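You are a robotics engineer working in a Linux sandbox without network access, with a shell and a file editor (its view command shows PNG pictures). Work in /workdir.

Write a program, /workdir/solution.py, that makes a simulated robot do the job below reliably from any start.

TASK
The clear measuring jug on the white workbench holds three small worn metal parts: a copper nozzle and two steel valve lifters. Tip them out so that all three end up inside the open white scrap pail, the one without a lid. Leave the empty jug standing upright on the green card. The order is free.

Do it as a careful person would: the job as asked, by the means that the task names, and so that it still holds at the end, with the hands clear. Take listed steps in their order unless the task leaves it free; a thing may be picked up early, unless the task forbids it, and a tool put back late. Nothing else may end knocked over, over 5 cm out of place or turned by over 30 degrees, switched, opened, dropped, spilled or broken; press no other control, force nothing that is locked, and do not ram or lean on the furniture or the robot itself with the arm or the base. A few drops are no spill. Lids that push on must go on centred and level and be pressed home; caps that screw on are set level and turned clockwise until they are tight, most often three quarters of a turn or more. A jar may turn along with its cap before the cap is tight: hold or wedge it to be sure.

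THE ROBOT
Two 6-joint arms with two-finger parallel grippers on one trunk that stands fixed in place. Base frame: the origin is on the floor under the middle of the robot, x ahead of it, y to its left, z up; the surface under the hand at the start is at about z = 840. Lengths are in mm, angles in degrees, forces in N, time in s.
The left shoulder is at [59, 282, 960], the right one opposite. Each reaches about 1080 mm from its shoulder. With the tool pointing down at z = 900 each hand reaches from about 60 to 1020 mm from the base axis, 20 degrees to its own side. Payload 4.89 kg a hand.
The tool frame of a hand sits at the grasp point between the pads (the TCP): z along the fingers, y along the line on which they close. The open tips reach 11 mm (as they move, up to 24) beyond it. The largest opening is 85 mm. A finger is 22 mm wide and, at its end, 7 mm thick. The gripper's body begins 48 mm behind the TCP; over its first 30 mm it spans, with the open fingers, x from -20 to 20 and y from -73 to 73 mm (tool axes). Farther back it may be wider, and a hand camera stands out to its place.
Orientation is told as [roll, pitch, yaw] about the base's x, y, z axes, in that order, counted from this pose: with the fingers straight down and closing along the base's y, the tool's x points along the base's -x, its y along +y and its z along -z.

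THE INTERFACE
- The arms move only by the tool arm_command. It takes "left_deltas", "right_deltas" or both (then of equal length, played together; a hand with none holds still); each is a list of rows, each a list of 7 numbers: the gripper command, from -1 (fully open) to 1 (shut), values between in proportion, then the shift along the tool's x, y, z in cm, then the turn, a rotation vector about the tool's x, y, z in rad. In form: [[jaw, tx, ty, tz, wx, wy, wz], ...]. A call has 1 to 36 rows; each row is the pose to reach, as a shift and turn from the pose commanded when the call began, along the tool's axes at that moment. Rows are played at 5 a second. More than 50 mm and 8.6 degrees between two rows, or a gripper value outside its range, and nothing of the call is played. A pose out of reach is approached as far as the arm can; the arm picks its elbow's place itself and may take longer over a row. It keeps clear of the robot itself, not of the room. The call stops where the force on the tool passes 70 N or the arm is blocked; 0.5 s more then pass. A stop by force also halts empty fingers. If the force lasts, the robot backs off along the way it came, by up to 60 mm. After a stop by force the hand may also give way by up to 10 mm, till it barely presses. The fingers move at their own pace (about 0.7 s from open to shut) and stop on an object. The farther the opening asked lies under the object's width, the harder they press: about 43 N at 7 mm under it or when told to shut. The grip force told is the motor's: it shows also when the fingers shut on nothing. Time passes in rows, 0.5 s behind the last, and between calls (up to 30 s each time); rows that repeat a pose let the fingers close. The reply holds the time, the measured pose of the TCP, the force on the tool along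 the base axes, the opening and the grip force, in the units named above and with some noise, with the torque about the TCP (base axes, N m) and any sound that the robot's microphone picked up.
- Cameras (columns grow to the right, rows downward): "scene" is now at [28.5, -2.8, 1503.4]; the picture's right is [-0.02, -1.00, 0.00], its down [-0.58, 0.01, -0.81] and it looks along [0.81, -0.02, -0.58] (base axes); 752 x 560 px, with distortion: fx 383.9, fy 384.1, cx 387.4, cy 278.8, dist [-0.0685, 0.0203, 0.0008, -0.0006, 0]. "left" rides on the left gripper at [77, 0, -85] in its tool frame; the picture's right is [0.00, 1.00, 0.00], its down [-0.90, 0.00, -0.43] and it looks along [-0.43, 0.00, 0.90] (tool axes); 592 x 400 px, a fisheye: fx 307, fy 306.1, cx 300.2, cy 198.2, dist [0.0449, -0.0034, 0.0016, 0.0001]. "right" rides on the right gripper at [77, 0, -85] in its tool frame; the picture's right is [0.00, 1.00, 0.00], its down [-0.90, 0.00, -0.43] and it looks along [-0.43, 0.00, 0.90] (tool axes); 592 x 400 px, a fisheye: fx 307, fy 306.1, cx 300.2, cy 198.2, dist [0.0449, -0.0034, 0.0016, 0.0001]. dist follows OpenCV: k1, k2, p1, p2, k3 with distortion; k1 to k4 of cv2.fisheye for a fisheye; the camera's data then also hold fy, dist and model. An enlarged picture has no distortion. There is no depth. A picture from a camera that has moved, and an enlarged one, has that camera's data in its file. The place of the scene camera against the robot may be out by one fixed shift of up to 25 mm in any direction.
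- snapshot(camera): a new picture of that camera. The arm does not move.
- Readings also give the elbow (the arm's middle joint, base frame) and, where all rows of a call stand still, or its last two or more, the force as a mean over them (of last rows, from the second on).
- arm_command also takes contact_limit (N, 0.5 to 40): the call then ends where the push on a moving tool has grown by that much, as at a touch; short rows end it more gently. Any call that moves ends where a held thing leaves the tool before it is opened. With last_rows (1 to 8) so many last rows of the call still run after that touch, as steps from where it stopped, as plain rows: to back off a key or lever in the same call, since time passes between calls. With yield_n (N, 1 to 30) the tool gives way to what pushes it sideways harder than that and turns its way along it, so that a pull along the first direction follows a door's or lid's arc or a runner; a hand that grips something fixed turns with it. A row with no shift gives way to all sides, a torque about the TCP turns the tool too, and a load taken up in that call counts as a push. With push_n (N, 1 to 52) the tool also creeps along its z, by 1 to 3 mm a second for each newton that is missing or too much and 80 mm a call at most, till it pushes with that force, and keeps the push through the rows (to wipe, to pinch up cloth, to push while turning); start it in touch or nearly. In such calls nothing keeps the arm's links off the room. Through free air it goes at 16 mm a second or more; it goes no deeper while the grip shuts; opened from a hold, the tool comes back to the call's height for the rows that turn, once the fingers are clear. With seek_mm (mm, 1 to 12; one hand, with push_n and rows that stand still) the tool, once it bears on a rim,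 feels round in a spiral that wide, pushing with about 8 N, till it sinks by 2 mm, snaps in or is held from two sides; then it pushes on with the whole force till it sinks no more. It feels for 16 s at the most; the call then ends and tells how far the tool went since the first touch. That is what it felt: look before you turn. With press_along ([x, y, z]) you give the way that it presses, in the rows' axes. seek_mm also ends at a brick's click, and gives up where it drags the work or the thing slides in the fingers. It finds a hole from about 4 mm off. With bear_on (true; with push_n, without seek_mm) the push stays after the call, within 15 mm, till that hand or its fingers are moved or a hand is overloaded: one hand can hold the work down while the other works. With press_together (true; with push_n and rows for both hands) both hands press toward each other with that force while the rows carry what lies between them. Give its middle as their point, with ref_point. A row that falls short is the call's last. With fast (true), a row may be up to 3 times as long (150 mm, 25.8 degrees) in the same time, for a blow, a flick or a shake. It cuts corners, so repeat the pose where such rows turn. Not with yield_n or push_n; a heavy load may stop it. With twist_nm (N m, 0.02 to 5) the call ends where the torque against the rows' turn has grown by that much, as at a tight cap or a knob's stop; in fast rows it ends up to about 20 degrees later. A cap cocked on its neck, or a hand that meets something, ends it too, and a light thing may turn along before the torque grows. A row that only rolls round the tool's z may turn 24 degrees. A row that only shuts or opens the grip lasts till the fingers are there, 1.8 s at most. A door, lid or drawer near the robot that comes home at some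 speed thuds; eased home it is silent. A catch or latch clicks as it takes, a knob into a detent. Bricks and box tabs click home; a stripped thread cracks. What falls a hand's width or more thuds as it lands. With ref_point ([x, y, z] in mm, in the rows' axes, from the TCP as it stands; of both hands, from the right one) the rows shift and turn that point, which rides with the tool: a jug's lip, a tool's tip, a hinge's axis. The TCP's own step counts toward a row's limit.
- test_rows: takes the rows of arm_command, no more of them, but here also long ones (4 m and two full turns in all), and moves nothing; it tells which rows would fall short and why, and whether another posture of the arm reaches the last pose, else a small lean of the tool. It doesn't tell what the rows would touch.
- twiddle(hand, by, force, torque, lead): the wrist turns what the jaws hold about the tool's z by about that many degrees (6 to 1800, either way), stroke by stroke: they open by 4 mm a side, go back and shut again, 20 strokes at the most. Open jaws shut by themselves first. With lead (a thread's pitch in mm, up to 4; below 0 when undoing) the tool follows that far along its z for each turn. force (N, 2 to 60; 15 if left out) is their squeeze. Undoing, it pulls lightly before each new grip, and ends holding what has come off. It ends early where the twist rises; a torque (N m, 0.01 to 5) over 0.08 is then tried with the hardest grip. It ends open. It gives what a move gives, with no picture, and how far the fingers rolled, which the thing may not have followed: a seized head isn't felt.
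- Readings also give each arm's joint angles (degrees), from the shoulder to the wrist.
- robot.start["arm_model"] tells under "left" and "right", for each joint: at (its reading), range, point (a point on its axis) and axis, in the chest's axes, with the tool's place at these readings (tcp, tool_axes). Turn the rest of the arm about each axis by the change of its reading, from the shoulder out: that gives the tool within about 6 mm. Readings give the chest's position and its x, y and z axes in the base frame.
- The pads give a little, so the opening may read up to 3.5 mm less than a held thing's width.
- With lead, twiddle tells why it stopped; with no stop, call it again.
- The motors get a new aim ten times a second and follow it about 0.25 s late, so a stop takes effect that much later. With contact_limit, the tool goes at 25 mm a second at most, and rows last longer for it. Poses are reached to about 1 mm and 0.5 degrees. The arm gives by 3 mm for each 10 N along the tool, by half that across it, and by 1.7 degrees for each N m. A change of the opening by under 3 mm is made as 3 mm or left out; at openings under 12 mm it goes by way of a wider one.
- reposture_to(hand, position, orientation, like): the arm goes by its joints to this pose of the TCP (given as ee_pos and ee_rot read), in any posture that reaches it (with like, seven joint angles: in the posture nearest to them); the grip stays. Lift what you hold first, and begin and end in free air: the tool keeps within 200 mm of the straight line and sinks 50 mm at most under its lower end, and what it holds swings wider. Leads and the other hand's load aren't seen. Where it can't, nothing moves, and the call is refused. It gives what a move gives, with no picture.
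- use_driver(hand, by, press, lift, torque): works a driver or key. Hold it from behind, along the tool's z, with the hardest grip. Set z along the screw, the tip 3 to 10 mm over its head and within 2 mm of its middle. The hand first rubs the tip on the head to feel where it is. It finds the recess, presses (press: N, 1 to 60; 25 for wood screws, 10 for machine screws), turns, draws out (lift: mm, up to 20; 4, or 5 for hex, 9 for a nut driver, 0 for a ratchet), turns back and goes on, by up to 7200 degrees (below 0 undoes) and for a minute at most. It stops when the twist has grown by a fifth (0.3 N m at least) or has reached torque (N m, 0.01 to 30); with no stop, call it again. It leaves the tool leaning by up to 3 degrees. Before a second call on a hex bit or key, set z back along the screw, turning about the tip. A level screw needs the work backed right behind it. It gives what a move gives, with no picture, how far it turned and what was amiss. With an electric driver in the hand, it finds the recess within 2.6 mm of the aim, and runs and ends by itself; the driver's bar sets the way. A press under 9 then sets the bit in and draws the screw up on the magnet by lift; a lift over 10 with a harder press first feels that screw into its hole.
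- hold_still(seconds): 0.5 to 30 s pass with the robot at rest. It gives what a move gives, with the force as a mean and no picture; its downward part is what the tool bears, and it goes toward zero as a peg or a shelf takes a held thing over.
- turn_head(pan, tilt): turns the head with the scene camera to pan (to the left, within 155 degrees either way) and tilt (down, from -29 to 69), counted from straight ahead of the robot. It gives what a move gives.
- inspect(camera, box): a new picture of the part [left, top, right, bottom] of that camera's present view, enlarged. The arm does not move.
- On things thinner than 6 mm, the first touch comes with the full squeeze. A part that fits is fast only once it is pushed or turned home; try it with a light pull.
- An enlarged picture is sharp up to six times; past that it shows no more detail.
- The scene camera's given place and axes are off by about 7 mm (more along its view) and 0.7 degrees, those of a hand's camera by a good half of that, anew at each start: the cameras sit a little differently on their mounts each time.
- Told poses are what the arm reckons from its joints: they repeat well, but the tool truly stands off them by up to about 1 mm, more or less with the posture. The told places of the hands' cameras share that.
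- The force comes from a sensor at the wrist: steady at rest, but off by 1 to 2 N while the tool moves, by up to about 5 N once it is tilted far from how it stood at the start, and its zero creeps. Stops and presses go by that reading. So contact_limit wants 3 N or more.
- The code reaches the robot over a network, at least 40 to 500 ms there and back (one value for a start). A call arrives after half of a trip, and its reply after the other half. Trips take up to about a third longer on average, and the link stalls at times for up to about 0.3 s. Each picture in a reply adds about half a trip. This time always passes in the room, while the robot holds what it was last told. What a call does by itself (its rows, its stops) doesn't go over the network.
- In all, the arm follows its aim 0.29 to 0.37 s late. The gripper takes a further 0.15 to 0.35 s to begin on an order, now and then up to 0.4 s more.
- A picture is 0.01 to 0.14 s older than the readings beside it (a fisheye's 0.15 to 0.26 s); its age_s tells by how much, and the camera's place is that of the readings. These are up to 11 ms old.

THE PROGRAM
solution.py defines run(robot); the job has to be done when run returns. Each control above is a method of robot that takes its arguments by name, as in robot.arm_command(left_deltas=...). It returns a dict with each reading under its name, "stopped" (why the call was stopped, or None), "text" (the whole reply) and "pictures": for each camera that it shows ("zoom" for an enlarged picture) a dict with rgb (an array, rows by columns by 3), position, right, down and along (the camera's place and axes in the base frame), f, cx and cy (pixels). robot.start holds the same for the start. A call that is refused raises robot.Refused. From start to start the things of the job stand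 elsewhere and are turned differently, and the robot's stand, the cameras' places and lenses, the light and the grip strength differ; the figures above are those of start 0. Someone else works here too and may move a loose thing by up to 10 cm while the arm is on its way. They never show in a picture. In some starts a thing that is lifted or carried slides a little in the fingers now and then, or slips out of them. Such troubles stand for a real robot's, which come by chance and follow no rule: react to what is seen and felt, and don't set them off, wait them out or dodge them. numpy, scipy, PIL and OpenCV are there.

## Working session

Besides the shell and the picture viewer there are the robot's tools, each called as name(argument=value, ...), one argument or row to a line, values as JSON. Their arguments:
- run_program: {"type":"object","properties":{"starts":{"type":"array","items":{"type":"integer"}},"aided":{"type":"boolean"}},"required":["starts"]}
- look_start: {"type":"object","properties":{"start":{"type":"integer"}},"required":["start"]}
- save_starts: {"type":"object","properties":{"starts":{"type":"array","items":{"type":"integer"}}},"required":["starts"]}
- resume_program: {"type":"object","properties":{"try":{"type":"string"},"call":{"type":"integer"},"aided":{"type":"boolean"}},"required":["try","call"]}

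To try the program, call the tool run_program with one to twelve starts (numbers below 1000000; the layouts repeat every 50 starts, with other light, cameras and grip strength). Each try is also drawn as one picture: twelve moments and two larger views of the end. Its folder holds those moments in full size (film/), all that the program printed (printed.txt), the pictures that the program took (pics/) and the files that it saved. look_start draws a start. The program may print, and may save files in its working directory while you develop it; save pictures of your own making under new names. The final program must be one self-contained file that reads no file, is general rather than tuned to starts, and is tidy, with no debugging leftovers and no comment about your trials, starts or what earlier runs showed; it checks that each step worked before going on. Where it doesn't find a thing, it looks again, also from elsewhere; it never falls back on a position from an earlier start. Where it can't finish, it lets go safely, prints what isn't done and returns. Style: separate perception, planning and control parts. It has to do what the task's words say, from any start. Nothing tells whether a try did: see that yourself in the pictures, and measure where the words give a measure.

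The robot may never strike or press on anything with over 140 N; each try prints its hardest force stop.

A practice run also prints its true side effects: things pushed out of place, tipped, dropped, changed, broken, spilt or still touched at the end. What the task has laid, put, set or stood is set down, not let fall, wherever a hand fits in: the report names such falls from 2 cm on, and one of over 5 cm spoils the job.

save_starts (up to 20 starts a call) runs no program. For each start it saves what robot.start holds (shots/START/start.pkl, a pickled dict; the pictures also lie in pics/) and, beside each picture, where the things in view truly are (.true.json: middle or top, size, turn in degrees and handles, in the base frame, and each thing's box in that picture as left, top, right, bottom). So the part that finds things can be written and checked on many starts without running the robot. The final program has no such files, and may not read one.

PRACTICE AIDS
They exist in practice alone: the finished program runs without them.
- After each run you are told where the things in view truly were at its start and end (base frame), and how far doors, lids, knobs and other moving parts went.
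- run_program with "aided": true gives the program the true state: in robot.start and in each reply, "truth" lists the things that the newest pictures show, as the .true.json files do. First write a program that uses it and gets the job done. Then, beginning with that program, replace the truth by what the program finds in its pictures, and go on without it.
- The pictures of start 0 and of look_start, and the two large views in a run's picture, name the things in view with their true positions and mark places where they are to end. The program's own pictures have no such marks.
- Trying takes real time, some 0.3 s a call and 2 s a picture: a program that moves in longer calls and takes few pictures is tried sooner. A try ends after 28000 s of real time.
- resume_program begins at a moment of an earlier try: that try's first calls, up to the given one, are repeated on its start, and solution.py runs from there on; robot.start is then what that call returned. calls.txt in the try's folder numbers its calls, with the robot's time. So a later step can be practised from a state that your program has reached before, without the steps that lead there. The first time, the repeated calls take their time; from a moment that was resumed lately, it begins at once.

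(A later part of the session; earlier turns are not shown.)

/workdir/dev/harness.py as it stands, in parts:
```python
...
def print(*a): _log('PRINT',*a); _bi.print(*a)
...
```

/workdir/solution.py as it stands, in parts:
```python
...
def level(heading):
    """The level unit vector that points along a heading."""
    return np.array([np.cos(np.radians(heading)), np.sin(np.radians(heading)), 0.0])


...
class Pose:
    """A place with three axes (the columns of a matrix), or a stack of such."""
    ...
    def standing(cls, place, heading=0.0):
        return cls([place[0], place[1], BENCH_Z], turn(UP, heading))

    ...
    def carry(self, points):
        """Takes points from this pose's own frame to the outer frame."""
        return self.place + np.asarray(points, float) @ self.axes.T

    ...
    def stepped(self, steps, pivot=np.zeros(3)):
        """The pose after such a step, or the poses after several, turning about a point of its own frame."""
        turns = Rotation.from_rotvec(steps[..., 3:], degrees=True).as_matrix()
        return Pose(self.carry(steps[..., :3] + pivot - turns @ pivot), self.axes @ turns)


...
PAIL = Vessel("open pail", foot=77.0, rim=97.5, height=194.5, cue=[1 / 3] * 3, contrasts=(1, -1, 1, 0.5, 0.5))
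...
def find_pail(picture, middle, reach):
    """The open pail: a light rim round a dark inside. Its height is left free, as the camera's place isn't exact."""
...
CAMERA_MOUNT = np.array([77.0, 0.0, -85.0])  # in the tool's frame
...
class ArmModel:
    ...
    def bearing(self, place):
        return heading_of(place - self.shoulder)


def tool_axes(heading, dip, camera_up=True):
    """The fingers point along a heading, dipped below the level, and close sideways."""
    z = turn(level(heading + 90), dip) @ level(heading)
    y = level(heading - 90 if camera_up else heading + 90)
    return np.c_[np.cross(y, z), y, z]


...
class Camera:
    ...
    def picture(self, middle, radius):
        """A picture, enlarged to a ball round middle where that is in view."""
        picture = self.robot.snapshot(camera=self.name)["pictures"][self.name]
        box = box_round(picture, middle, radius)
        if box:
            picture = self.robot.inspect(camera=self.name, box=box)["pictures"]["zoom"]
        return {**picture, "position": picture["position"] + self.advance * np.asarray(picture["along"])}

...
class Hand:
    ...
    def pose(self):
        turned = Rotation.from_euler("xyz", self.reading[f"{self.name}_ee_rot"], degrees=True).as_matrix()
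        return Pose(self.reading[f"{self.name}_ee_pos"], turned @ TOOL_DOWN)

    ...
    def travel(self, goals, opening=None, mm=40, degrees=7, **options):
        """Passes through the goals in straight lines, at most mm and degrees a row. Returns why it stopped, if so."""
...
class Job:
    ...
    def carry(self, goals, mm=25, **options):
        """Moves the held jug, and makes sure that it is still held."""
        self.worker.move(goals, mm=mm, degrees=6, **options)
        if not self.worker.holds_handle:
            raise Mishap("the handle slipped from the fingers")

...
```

View /workdir/v/n.png

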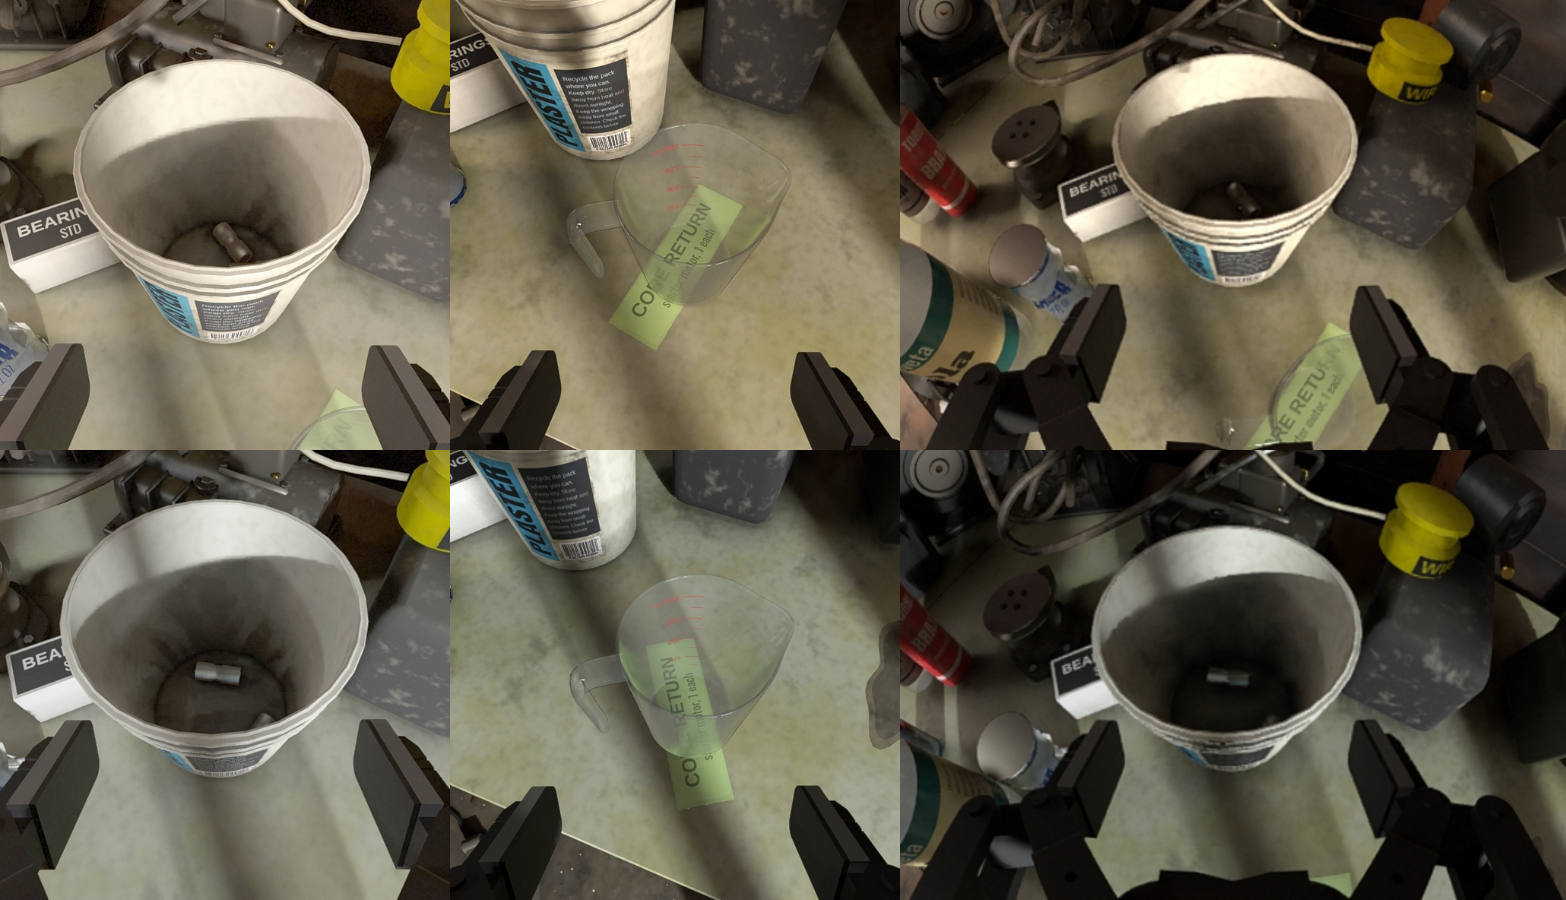

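```bash
cd /workdir && cp solution.py dev/final.py && cat > dev/x11.py <<'E'

def run(robot):
    w=Hand(robot,'right')
    seen=find_pail(w.camera.picture(np.array([990,10,937.]),220),np.array([990,10,937.]),100); pail=seen.pose
    h=w.model.bearing(pail.place); ax=tool_axes(h,50,False)
    start=Pose([520,-250,1280],ax); w.travel([start])
    w.travel([start.stepped(np.array([0,0,0,0,0,80.])),start.stepped(np.array([0,0,0,0,0,155.]))])
    ax=w.pose.axes; eye=Pose.standing(pail.place).carry([0,0,PAIL.height+230])-60*level(h)
    print(w.travel([Pose(eye-ax@CAMERA_MOUNT,ax)]), w.pose.place, w.reading['right_joint angles'])
    w.camera.picture(pail.carry([0,0,60]),150)
E
cat dev/final.py dev/x11.py > solution.py
```

```text
(no output)
```

resume_program(
  try="runs/030_start43",
  call=85,
)

```text
start 43: the program ran to its end; ended at 153 s after 7 calls; force stops 0; side effects: none; picture: runs/031_start43/film.png
truly, at the start (base frame, mm): torch nozzle middle [785.0, 99.0, 870.0], turned -45.0 degrees; white scrap pail middle [1011.0, -7.0, 937.0], turned -117.0 degrees; valve lifter middle [772.0, 147.0, 869.0], turned -45.0 degrees; valve lifter middle [815.0, 133.0, 869.0], turned -45.0 degrees; measuring jug middle [782.0, 138.0, 912.0], turned 135.0 degrees; green parts card middle [774.0, -24.0, 840.0], turned -53.0 degrees
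truly, at the end (base frame, mm): torch nozzle middle [1040.0, -41.0, 852.0], turned -131.0 degrees; white scrap pail middle [1014.0, -16.0, 937.0], turned -116.0 degrees; valve lifter middle [971.0, -44.0, 853.0], turned -150.0 degrees; valve lifter middle [1056.0, 13.0, 853.0], turned -167.0 degrees; measuring jug middle [767.0, -17.0, 913.0], turned 78.0 degrees; green parts card middle [774.0, -24.0, 840.0], turned -53.0 degrees; yellow wire reel middle [1073.0, -249.0, 1026.0], turned -82.0 degrees; small fuel tank middle [1058.0, -313.0, 975.0], turned -45.0 degrees; white bearing box middle [1087.0, 128.0, 870.0], turned -82.0 degrees; dented drink can middle [973.0, 209.0, 907.0], turned -82.0 degrees; black bottle cap middle [927.0, 312.0, 1152.0], turned -82.0 degrees; intake manifold middle [1245.0, -30.0, 1015.0], turned 45.0 degrees; cola bottle middle [927.0, 312.0, 992.0], turned -82.0 degrees
None [ 952.7  -63.9 1155.2] [13.4, 50.7, 0.0, 32.4, 123.4, 88.6, 152.8]
```

resume_program(
  try="runs/030_start47",
  call=85,
)

```text
start 47: the program ran to its end; ended at 131 s after 7 calls; force stops 0; side effects: none; picture: runs/032_start47/film.png
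truly, at the start (base frame, mm): torch nozzle middle [750.0, 134.0, 870.0], turned -45.0 degrees; white scrap pail middle [975.0, 28.0, 937.0], turned -117.0 degrees; valve lifter middle [737.0, 182.0, 869.0], turned -45.0 degrees; valve lifter middle [779.0, 168.0, 869.0], turned -45.0 degrees; measuring jug middle [746.0, 173.0, 912.0], turned 135.0 degrees; green parts card middle [656.0, 4.0, 840.0], turned -12.0 degrees
truly, at the end (base frame, mm): torch nozzle middle [949.0, -40.0, 852.0], turned 42.0 degrees; white scrap pail middle [975.0, 2.0, 937.0], turned -113.0 degrees; valve lifter middle [978.0, -28.0, 853.0], turned 38.0 degrees; valve lifter middle [1016.0, -43.0, 868.0], turned -135.0 degrees; measuring jug middle [656.0, 13.0, 913.0], turned 81.0 degrees; green parts card middle [656.0, 4.0, 840.0], turned -12.0 degrees; yellow wire reel middle [1037.0, -214.0, 1026.0], turned -82.0 degrees; small fuel tank middle [1023.0, -278.0, 975.0], turned -45.0 degrees; white bearing box middle [1051.0, 163.0, 870.0], turned -82.0 degrees; black bottle cap middle [892.0, 347.0, 1152.0], turned -82.0 degrees; dented drink can middle [938.0, 244.0, 907.0], turned -82.0 degrees; intake manifold middle [1209.0, 5.0, 1015.0], turned 45.0 degrees; cola bottle middle [892.0, 347.0, 992.0], turned -82.0 degrees
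truly, parts that move: engine fan turns from 0 (shut) to 360 (open) degrees: -0 at the start, -0 to -0 on the way, -0 at the end
None [ 922.5  -53.9 1154.8] [14.5, 45.6, 0.0, 41.5, 126.7, 89.0, 153.6]
```

```bash
cd /workdir && cp dev/final.py solution.py && md5sum solution.py
```

```text
1d4b1318bf9e6bf169438ffe626f5ea4  solution.py
```

```bash
cd /workdir && md5sum solution.py dev/final.py && wc -l solution.py && ls && ls runs 2>/dev/null | tail -5
```

```text
1d4b1318bf9e6bf169438ffe626f5ea4  solution.py
1d4b1318bf9e6bf169438ffe626f5ea4  dev/final.py
965 solution.py
dev
mont.py
pics
runs
shots
solution.py
start0
tab.py
v
030_start47
030_start48
030_start49
031_start43
032_start47
```

```bash
cd /workdir && cat solution.py | sed -n 1,480p
```

```text
"""Tips the metal parts from the measuring jug into the open scrap pail and stands the jug on the green card.

One hand (the worker) pinches the jug's strap handle from the side and pours by rolling its wrist. The other
hand (the watcher) only lends its camera. Units are mm, degrees and N, in the base frame unless noted.
"""
import itertools
from collections import namedtuple

import cv2
import numpy as np
from scipy.ndimage import maximum_filter
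from scipy.spatial.transform import Rotation

# ======================================================================================================
# Geometry
# ======================================================================================================

UP = np.array([0.0, 0.0, 1.0])
BENCH_Z = 840.0


def unit(vectors):
    return vectors / np.maximum(np.linalg.norm(vectors, axis=-1, keepdims=True), 1e-9)


def level(heading):
    """The level unit vector that points along a heading."""
    return np.array([np.cos(np.radians(heading)), np.sin(np.radians(heading)), 0.0])


def heading_of(vector):
    return np.degrees(np.arctan2(vector[1], vector[0]))


def dip_of(vector):
    """The angle by which a vector points below the level."""
    return np.degrees(np.arctan2(-vector[2], np.hypot(vector[0], vector[1])))


def turn(axis, angle):
    return Rotation.from_rotvec(np.asarray(axis, float) * angle, degrees=True).as_matrix()


def apart(first, second):
    """The distance between two places as seen from above."""
    return np.hypot(first[0] - second[0], first[1] - second[1])


class Pose:
    """A place with three axes (the columns of a matrix), or a stack of such."""

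    def __init__(self, place, axes):
        self.place, self.axes = np.asarray(place, float), np.asarray(axes, float)

    @classmethod
    def standing(cls, place, heading=0.0):
        return cls([place[0], place[1], BENCH_Z], turn(UP, heading))

    @property
    def heading(self):
        return heading_of(self.axes[:, 0])

    def __matmul__(self, other):
        return Pose(self.carry(other.place), self.axes @ other.axes)

    def __getitem__(self, index):
        return Pose(self.place[index], self.axes[index])

    def carry(self, points):
        """Takes points from this pose's own frame to the outer frame."""
        return self.place + np.asarray(points, float) @ self.axes.T

    def inverse(self):
        return Pose(-self.place @ self.axes, self.axes.T)

    def shifted(self, shift):
        return Pose(self.place + shift, self.axes)

    def step_to(self, other):
        """The shift and the rotation vector that lead to another pose, in this pose's own axes."""
        step = self.inverse() @ other
        return np.r_[step.place, Rotation.from_matrix(step.axes).as_rotvec(degrees=True)]

    def stepped(self, steps, pivot=np.zeros(3)):
        """The pose after such a step, or the poses after several, turning about a point of its own frame."""
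        turns = Rotation.from_rotvec(steps[..., 3:], degrees=True).as_matrix()
        return Pose(self.carry(steps[..., :3] + pivot - turns @ pivot), self.axes @ turns)


# ======================================================================================================
# Perception: outline models of the things, matched to the edges in a picture
# ======================================================================================================

Sighting = namedtuple("Sighting", "pose score")


class Vessel:
    """A tapered open vessel. Its own frame stands under its axis, with z up and x away from the spout."""

    def __init__(self, name, foot, rim, height, cue, contrasts, spout=0.0):
        self.name, self.foot, self.rim, self.height, self.spout = name, foot, rim, height, spout
        self.cue, self.contrasts, self.radius = np.float32(cue), contrasts, rim + spout

    def wall(self, angle, z):
        """Points on the wall, by their angle round the axis (rad) and their height."""
        off_spout = np.abs(angle % (2 * np.pi) - np.pi)
        bulge = np.exp(-(off_spout / 0.3) ** 2) * np.clip(1 - (self.height - z) / 80, 0, 1) ** 2
        radius = self.foot + (self.rim - self.foot) * z / self.height + self.spout * bulge
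        return np.stack(np.broadcast_arrays(radius * np.cos(angle), radius * np.sin(angle), z), -1)

    def outline(self, eyes):
        """For each eye: the far rim, the near rim, the foot and both flanks, each with its expected contrast."""
        facing = np.arctan2(eyes[:, 1:2], eyes[:, :1])
        cone = self.foot + (self.rim - self.foot) * eyes[:, 2:] / self.height
        half = np.arccos(np.clip(cone / np.hypot(eyes[:, :1], eyes[:, 1:2]), -0.95, 0.95))
        heights = np.linspace(0.03, 0.97, 13) * self.height
        curves = [self.wall(facing + np.pi + np.linspace(-1, 1, 29) * (np.pi - half), self.height),
                  self.wall(facing + np.linspace(-1, 1, 19) * half, self.height),
                  self.wall(facing + np.linspace(-1, 1, 17) * half, 2.0),
                  self.wall(facing + half, heights),
                  self.wall(facing - half, heights[::-1])]
        return list(zip(curves, self.contrasts))


class Jug(Vessel):
    """A vessel with a strap handle along its own x. Clear plastic shows as a bluish haze."""

    STRAP_HALF_WIDTH, STRAP_HALF_THICKNESS = 11.0, 4.5
    STRAP = np.array([[64, 0, 132], [70, 0, 132], [76, 0, 132], [82.4, 0, 131.4], [90.4, 0, 126.7], [95.1, 0, 118.7],
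                      *np.linspace([95.7, 0, 111], [93, 0, 33], 11)])
    PINCH = np.array([95.0, 0.0, 83.0])

    def __init__(self):
        shape = dict(foot=49.3, rim=59.3, height=144.0, cue=(-0.5, -0.5, 1), contrasts=(1, 0.2, 1, 1, 1))
        super().__init__("jug", spout=11.5, **shape)
        self.body = Vessel("jug", **shape)
        self.radius = self.PINCH[0]

    def outline(self, eyes):
        along = unit(np.gradient(self.STRAP, axis=0))
        wide = np.array([0.0, self.STRAP_HALF_WIDTH, 0.0])
        thick = np.cross(along, [0.0, self.STRAP_HALF_THICKNESS, 0.0])
        outward = np.cross(along, self.STRAP - eyes[:, None])
        shares = unit(np.stack([outward @ wide, (outward * thick).sum(-1)], -1))
        edge = shares[..., :1] * wide + shares[..., 1:] * thick
        return super().outline(eyes) + [((self.STRAP + edge)[:, ::-1], 1), (self.STRAP - edge, 1)]


class Card:
    """A flat green rectangle, long along its own x."""

    name, length, width, height, radius = "green card", 200.0, 60.0, 0.0, 105.0
    cue = np.float32((-1, 1, 0))

    def outline(self, eyes):
        corners = np.array([[1, 1], [-1, 1], [-1, -1], [1, -1], [1, 1]]) @ [[self.length, 0, 0], [0, self.width, 0]] / 2
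        return [(np.linspace(start, end, count)[None, 1:-1], 1)
                for start, end, count in zip(corners, corners[1:], (17, 9, 17, 9))]


JUG = Jug()
CARD = Card()
PAIL = Vessel("open pail", foot=77.0, rim=97.5, height=194.5, cue=[1 / 3] * 3, contrasts=(1, -1, 1, 0.5, 0.5))


def project(picture, points):
    """The pixels (column, row) at which points show in a picture."""
    rays = np.asarray(points, float) - picture["position"]
    x, y, z = rays @ picture["right"], rays @ picture["down"], rays @ picture["along"]
    k = picture.get("dist")
    if picture.get("model") == "fisheye":
        off_axis = np.hypot(x, y) + 1e-9
        angle = np.arctan2(off_axis, z)
        gain = angle * np.polyval([*k[::-1], 1], angle ** 2) / off_axis
        u, v = x * gain, y * gain
    else:
        u, v = x / np.maximum(z, 1e-3), y / np.maximum(z, 1e-3)
        if k is not None:
            r2 = u * u + v * v
            gain = np.polyval([k[4], k[1], k[0], 1], r2)
            u, v = (u * gain + 2 * k[2] * u * v + k[3] * (r2 + 2 * u * u),
                    v * gain + 2 * k[3] * u * v + k[2] * (r2 + 2 * v * v))
    return np.stack([picture["f"] * u + picture["cx"], picture.get("fy", picture["f"]) * v + picture["cy"]], -1)


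def box_round(picture, middle, radius):
    """The part [left, top, right, bottom] of a picture that shows a ball, or None if its middle is out of view."""
    size = np.array(picture["rgb"].shape[1::-1])
    centre = project(picture, middle)
    if np.any(centre < 0) or np.any(centre > size):
        return None
    half = picture["f"] * radius / np.linalg.norm(middle - picture["position"])
    return [int(edge) for edge in (*np.maximum(centre - half, 0), *np.minimum(centre + half, size))]


def log_colours(picture):
    return np.log(picture["rgb"].astype(np.float32) + 15)


def patch(picture, pose, half_length, half_width, z=0.0):
    """The log colours of a rectangle in a pose's own x-y plane, one pixel to the mm, and each pixel's x and y."""
    x, y = np.meshgrid(np.arange(-half_length, half_length + 1), np.arange(-half_width, half_width + 1))
    pixels = project(picture, pose.carry(np.dstack([x, y, np.full(x.shape, z)]))).astype(np.float32)
    return cv2.remap(log_colours(picture), pixels, None, cv2.INTER_LINEAR, borderMode=cv2.BORDER_REPLICATE), x, y


def gradients(image, blur):
    image = cv2.GaussianBlur(image, (0, 0), blur)
    return cv2.Sobel(image, -1, 1, 0), cv2.Sobel(image, -1, 0, 1)


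def lattice(x=0, y=0, z=0, about_x=0, about_y=0, about_z=0):
    """All combinations of the given shifts and turns, as steps for Pose.stepped."""
    values = [np.atleast_1d(value) for value in (x, y, z, about_x, about_y, about_z)]
    return np.stack(np.meshgrid(*values, indexing="ij"), -1).reshape(-1, 6).astype(float)


class Edges:
    """The edges of one picture. Faint and strong edges count alike, so that a clear jug is seen among clutter."""

    def __init__(self, picture, cue):
        self.picture = picture
        colours = log_colours(picture)
        gx, gy = gradients(colours, 1.0)
        xx, yy, xy = (cv2.GaussianBlur(product.sum(-1), (0, 0), 1.0) for product in (gx * gx, gy * gy, gx * gy))
        energy = xx + yy + 4 * np.percentile(xx + yy, 25) + 1e-9
        gx, gy = gradients(colours @ cue, 1.8)
        slope = np.hypot(gx, gy)
        slope = np.hypot(slope, 2 * np.median(slope) + 1e-9)
        self.fields = {0.0: np.dstack([(xx - yy) / energy, 2 * xy / energy, gx / slope, gy / slope])}

    def field(self, blur_pixels):
        """For each pixel: the edge's direction (as a doubled angle) and the way in which the colour cue rises."""
        blur = round(2 * blur_pixels) / 2
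        if blur not in self.fields:
            self.fields[blur] = cv2.GaussianBlur(self.fields[0.0], (0, 0), blur)
        return self.fields[blur]

    def scores(self, shape, poses, blur):
        """How well a shape's outline lies on edges (up to 1) in each of the poses, give or take blur mm."""
        eyes = np.einsum("kji,kj->ki", poses.axes, self.picture["position"] - poses.place)
        field = self.field(blur * self.picture["f"] / np.median(np.linalg.norm(eyes, axis=1)))
        support = []
        for curve, contrast in shape.outline(eyes):
            pixels = project(self.picture, poses.place[:, None] + curve @ poses.axes.transpose(0, 2, 1))
            tangent = unit(np.gradient(pixels, axis=1))
            nx, ny = tangent[..., 1], -tangent[..., 0]
            seen = cv2.remap(field, pixels.astype(np.float32), None, cv2.INTER_LINEAR)
            aligned = seen[..., 0] * (nx * nx - ny * ny) + seen[..., 1] * 2 * nx * ny
            support.append((aligned + contrast * (seen[..., 2] * nx + seen[..., 3] * ny)) / 2)
        return np.concatenate(support, axis=1).mean(axis=1)

    def best(self, shape, poses, blur):
        scores = self.scores(shape, poses, blur)
        return Sighting(poses[scores.argmax()], scores.max())

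    def refine(self, shape, pose, strides, blurs, pivot=np.zeros(3)):
        """Climbs to the best pose nearby, from coarse to fine. A stride of 0 holds that freedom fixed."""
        steps = lattice(*[(0, -stride, stride) if stride else 0 for stride in strides])
        for blur in blurs:
            for _ in range(12):
                poses = pose.stepped(steps * max(blur, 0.5), pivot)
                scores = self.scores(shape, poses, blur)
                pose = poses[scores.argmax()]
                if scores.argmax() == 0:
                    break
        return Sighting(pose, scores.max())

    def peaks(self, shape, middle, reach, headings=(0,), stride=7, count=8):
        """The most promising places for a shape that stands on the bench within reach of middle."""
        spread = np.arange(-reach, reach + 1, stride)
        poses = Pose.standing(middle).stepped(lattice(x=spread, y=spread, about_z=headings))
        pixels = project(self.picture, poses.place)
        in_view = np.flatnonzero(((pixels > 0) & (pixels < self.picture["rgb"].shape[1::-1])).all(axis=1))
        scores = np.zeros(len(pixels))
        for start in range(0, len(in_view), 4000):
            batch = in_view[start:start + 4000]
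            scores[batch] = self.scores(shape, poses[batch], stride / 2)
        scores = scores.reshape(len(spread), len(spread), -1)
        tops = np.flatnonzero((scores > 0) & (scores == maximum_filter(scores, (5, 5, 2 * len(headings)))))
        return [poses[top] for top in tops[np.argsort(-scores.ravel()[tops])][:count]]


def best_sighting(sightings, least_score):
    return max((seen for seen in sightings if seen.score >= least_score), key=lambda seen: seen.score, default=None)


def find_pail(picture, middle, reach):
    """The open pail: a light rim round a dark inside. Its height is left free, as the camera's place isn't exact."""
    edges = Edges(picture, PAIL.cue)
    poses = [pose.shifted(depth * unit(pose.carry(PAIL.height / 2 * UP) - picture["position"]))
             for pose in edges.peaks(PAIL, middle, reach, count=6) for depth in (-24, 0, 24)]
    sightings = [edges.refine(PAIL, pose, (1, 1, 1.5, 0, 0, 0), (3, 2, 1)) for pose in poses]
    return best_sighting(sightings, least_score=0.45)


def find_jug(picture, middle, reach, pail):
    """The standing jug, clear of the pail: first its round body, then the heading of its handle."""
    edges = Edges(picture, JUG.cue)
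    sightings = []
    for pose in edges.peaks(JUG.body, middle, reach, count=12):
        pose = edges.refine(JUG.body, pose, (1, 1, 1.5, 0, 0, 0), (3, 2, 1)).pose
        if apart(pose.place, pail.place) > PAIL.rim + JUG.rim / 2:
            pose = edges.best(JUG, pose.stepped(lattice(about_z=np.arange(0, 360, 2))), 1.5).pose
            sightings.append(edges.refine(JUG, pose, (1, 1, 1.5, 0, 0, 1), (1.5, 1, 0)))
    return best_sighting([seen for seen in sightings if abs(seen.pose.place[2] - BENCH_Z) < 55], least_score=0.36)


def find_card(picture, middle, reach):
    edges = Edges(picture, CARD.cue)
    sightings = [edges.refine(CARD, pose, (1, 1, 0, 0, 0, 0.6), (3, 2, 1))
                 for pose in edges.peaks(CARD, middle, reach, headings=np.arange(0, 180, 10), count=12)]
    return best_sighting([seen for seen in sightings if is_light_green(picture, seen.pose)], least_score=0.45)


def is_light_green(picture, card):
    """Whether a rectangle is somewhat greener than the bench round it, against both red and blue."""
    colours, x, y = patch(picture, card, CARD.length / 2 + 15, CARD.width / 2 + 15)
    inside = (np.abs(x) < CARD.length / 2) & (np.abs(y) < CARD.width / 2)
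    red, green, blue = np.median(colours[inside], axis=0) - np.median(colours[~inside], axis=0)
    return 0.04 < green - red < 0.35 and green - blue > 0


def find_held_jug(picture, expected):
    """The jug in the worker's fingers. It can slide between the pads and swivel about them, but seldom far."""
    edges = Edges(picture, JUG.cue)
    slides = lattice(y=np.arange(-24, 25, 4), z=np.arange(-36, 37, 4), about_x=np.arange(-24, 25, 3))
    poses = expected.stepped(slides, JUG.PINCH)
    doubt = 0.0012 * np.linalg.norm(poses.place - expected.place, axis=1)
    leaders = np.argsort(doubt - edges.scores(JUG, poses, 2.5))[:4]
    return best_sighting([edges.refine(JUG, poses[leader], (0, 1, 1, 0.8, 0, 0.6), (2, 1, 0), JUG.PINCH)
                          for leader in leaders], least_score=0.25)


def has_spot(image, where):
    """Whether a patch has a light spot that is broader than print and narrower than a wall's shading."""
    narrow, broad = (cv2.getStructuringElement(cv2.MORPH_ELLIPSE, (size, size)) for size in (7, 31))
    image = cv2.morphologyEx(cv2.GaussianBlur(image, (0, 0), 1), cv2.MORPH_OPEN, narrow)
    return bool(np.any(cv2.morphologyEx(image, cv2.MORPH_TOPHAT, broad)[where] > 0.7))


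def jug_shows_parts(picture, jug):
    """Seen from above, parts in the clear jug are darker than the bench."""
    colours, x, y = patch(picture, jug, 70, 70, z=25.0)
    return has_spot(-colours[..., 1], np.hypot(x, y) < JUG.foot + 3)


def pail_shows_parts(picture, pail):
    """Parts are lighter than the pail's shaded floor, as far as the near rim lets that be seen."""
    colours, x, y = patch(picture, pail, 110, 110, z=20.0)
    eye = pail.inverse().carry(picture["position"])
    share = (PAIL.height - 20) / (eye[2] - 20)
    in_sight = np.hypot(x + share * (eye[0] - x), y + share * (eye[1] - y)) < PAIL.rim - 18
    return has_spot(colours[..., 0], in_sight & (np.hypot(x, y) < PAIL.foot))


# ======================================================================================================
# Planning: where the tool has to go
# ======================================================================================================

CAMERA_MOUNT = np.array([77.0, 0.0, -85.0])  # in the tool's frame
CAMERA_SLANT = 17.5  # a thing this far off the tool's z shows just clear of the fingers
CAMERA_UP_POSTURE = [20, 30, 0, 90, 0, -130, 30]  # joint angles with the wrist turned over, the camera on top
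JOINT_MARGINS = [4, 4, 4, 14, 4, 4, 4]  # the elbow keeps more room: near full stretch, a few mm take many degrees
GRIP_DIP = 15.0  # the fingers point down by this much, which keeps the wrist off the bench
LEAST_DIP = 6.0
ENTRY_SLANT = 15.0  # the open fingers pass the handle at this angle, so that their knuckles clear the jug's body
CARRY_HEIGHT = PAIL.height + 50  # of the jug's foot over the bench
HOVER_HEIGHT = 45.0
LIP_SHORT = 38.0  # the parts fly on, so the lip stays this far short of the pail's middle
LIP_HEIGHT = 18.0  # over the pail's rim
POUR_TILTS = [80, 84, 88, 92, 95, *np.arange(97, 110, 0.5), 111, 113, 115, 118, 121, 124]  # slow where parts slide

Grasp = namedtuple("Grasp", "above before entry pinch")
Pour = namedtuple("Pour", "wait lead_in tip")


class ArmModel:
    """One arm's kinematics, to tell beforehand what it can reach."""

    def __init__(self, start, name):
        model = start["arm_model"][name]
        chest = Pose(start["chest position"], np.transpose(start["chest axes"]))
        self.zero, self.limits = np.array(model["at"], float), np.array(model["range"], float)
        self.points, self.axes = chest.carry(model["point"]), unit(np.array(model["axis"], float)) @ chest.axes.T
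        self.tool = chest @ Pose(model["tcp"], Rotation.from_matrix(np.transpose(model["tool_axes"])).as_matrix())
        self.shoulder = self.points[1]
        self.free = self.limits[:, 1] > self.limits[:, 0]

    def forward(self, joints):
        """The tool's pose, and how it shifts and turns for each joint (per rad)."""
        link, points, axes = Pose(np.zeros(3), np.eye(3)), [], []
        for point, axis, angle in zip(self.points, self.axes, joints - self.zero):
            points.append(link.carry(point))
            axes.append(link.axes @ axis)
            link = link.stepped(np.r_[0, 0, 0, axis * angle], point)
        tool = link @ self.tool
        return tool, np.c_[np.cross(axes, tool.place - points), axes].T * self.free

    def solve(self, goal, joints=CAMERA_UP_POSTURE):
        """The joint angles near the given ones that reach a pose within their limits, or None."""
        joints, weights = np.array(joints, float), np.array([1, 1, 1, 200, 200, 200])
        for _ in range(60):
            tool, jacobian = self.forward(joints)
            error = weights * np.r_[goal.place - tool.place, Rotation.from_matrix(goal.axes @ tool.axes.T).as_rotvec()]
            if np.linalg.norm(error) < 0.3:
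                room = np.minimum(joints - self.limits[:, 0], self.limits[:, 1] - joints)
                return joints if np.all((room > JOINT_MARGINS)[self.free]) else None
            jacobian = weights[:, None] * jacobian
            step = jacobian.T @ np.linalg.solve(jacobian @ jacobian.T + 25 * np.eye(6), error)
            joints += np.degrees(step) * min(1, 0.3 / np.abs(step).max())
        return None

    def reaches(self, poses):
        joints = CAMERA_UP_POSTURE
        for pose in poses:
            joints = self.solve(pose, joints)
            if joints is None:
                return False
        return True

    def bearing(self, place):
        return heading_of(place - self.shoulder)


def tool_axes(heading, dip, camera_up=True):
    """The fingers point along a heading, dipped below the level, and close sideways."""
    z = turn(level(heading + 90), dip) @ level(heading)
    y = level(heading - 90 if camera_up else heading + 90)
    return np.c_[np.cross(y, z), y, z]


def at_least(pose, height):
    """The pose, raised to a height over the bench if it is lower."""
    return pose.shifted(max(0, BENCH_Z + height - pose.place[2]) * UP)


def viewing_pose(eye, target, camera_up):
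    """The tool's pose that puts the hand's camera at eye and shows it the target."""
    sight = target - eye
    axes = tool_axes(heading_of(sight), dip_of(sight) + (-CAMERA_SLANT if camera_up else CAMERA_SLANT), camera_up)
    return Pose(eye - axes @ CAMERA_MOUNT, axes)


def plan_overlook(model, jug):
    """Looks down into the standing jug, with the fingers well over its rim."""
    middle = jug.carry([15, 0, JUG.height / 2])
    return viewing_pose(middle + 280 * UP - 135 * level(model.bearing(middle)), middle, camera_up=True)


def plan_peek(model, pail):
    """Looks into the pail from as nearly overhead as the arm reaches, with the fingers well over its rim."""
    heading = model.bearing(pail.place)
    axes = tool_axes(heading, 35)
    overhead = Pose(pail.carry([0, 0, PAIL.height + 200]) - axes @ CAMERA_MOUNT, axes)
    poses = [overhead.shifted(-short * level(heading)) for short in range(120, 300, 10)]
    return next((pose for pose in poses if model.reaches([pose])), poses[-1])


def plan_grasp(model, jug, side):
    """The way to the handle, with the jug's body to the right (side 1) or left (side -1) of the fingers, or None.

    Where the arm can't set the fingers square to the handle, they come askew and the jug turns to fit them.
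    """
    square, handle = jug.heading - 90 * side, jug.carry(JUG.PINCH)
    for skew in (0, 10, 20):
        heading, slant = square - skew * side, square - max(skew, ENTRY_SLANT) * side
        entry = Pose(handle - 9 * level(slant) + jug.axes[:, 0], tool_axes(slant, GRIP_DIP))
        before = entry.shifted(10 * UP - 70 * level(slant))
        grasp = Grasp(above=before.shifted(110 * UP - 15 * level(slant)), before=before, entry=entry,
                      pinch=Pose(handle - 8 * level(heading), tool_axes(heading, GRIP_DIP)))
        if model.reaches(grasp):
            return grasp
    return None


def expected_hold(side):
    """The jug's pose in the tool's frame after a grasp. It sags a little under its weight."""
    pinch = Pose(JUG.PINCH - 8 * level(-90 * side), tool_axes(-90 * side, GRIP_DIP))
    return pinch.inverse().stepped(np.array([0, 0, 0, 0, -2.5, 0]), JUG.PINCH)
```

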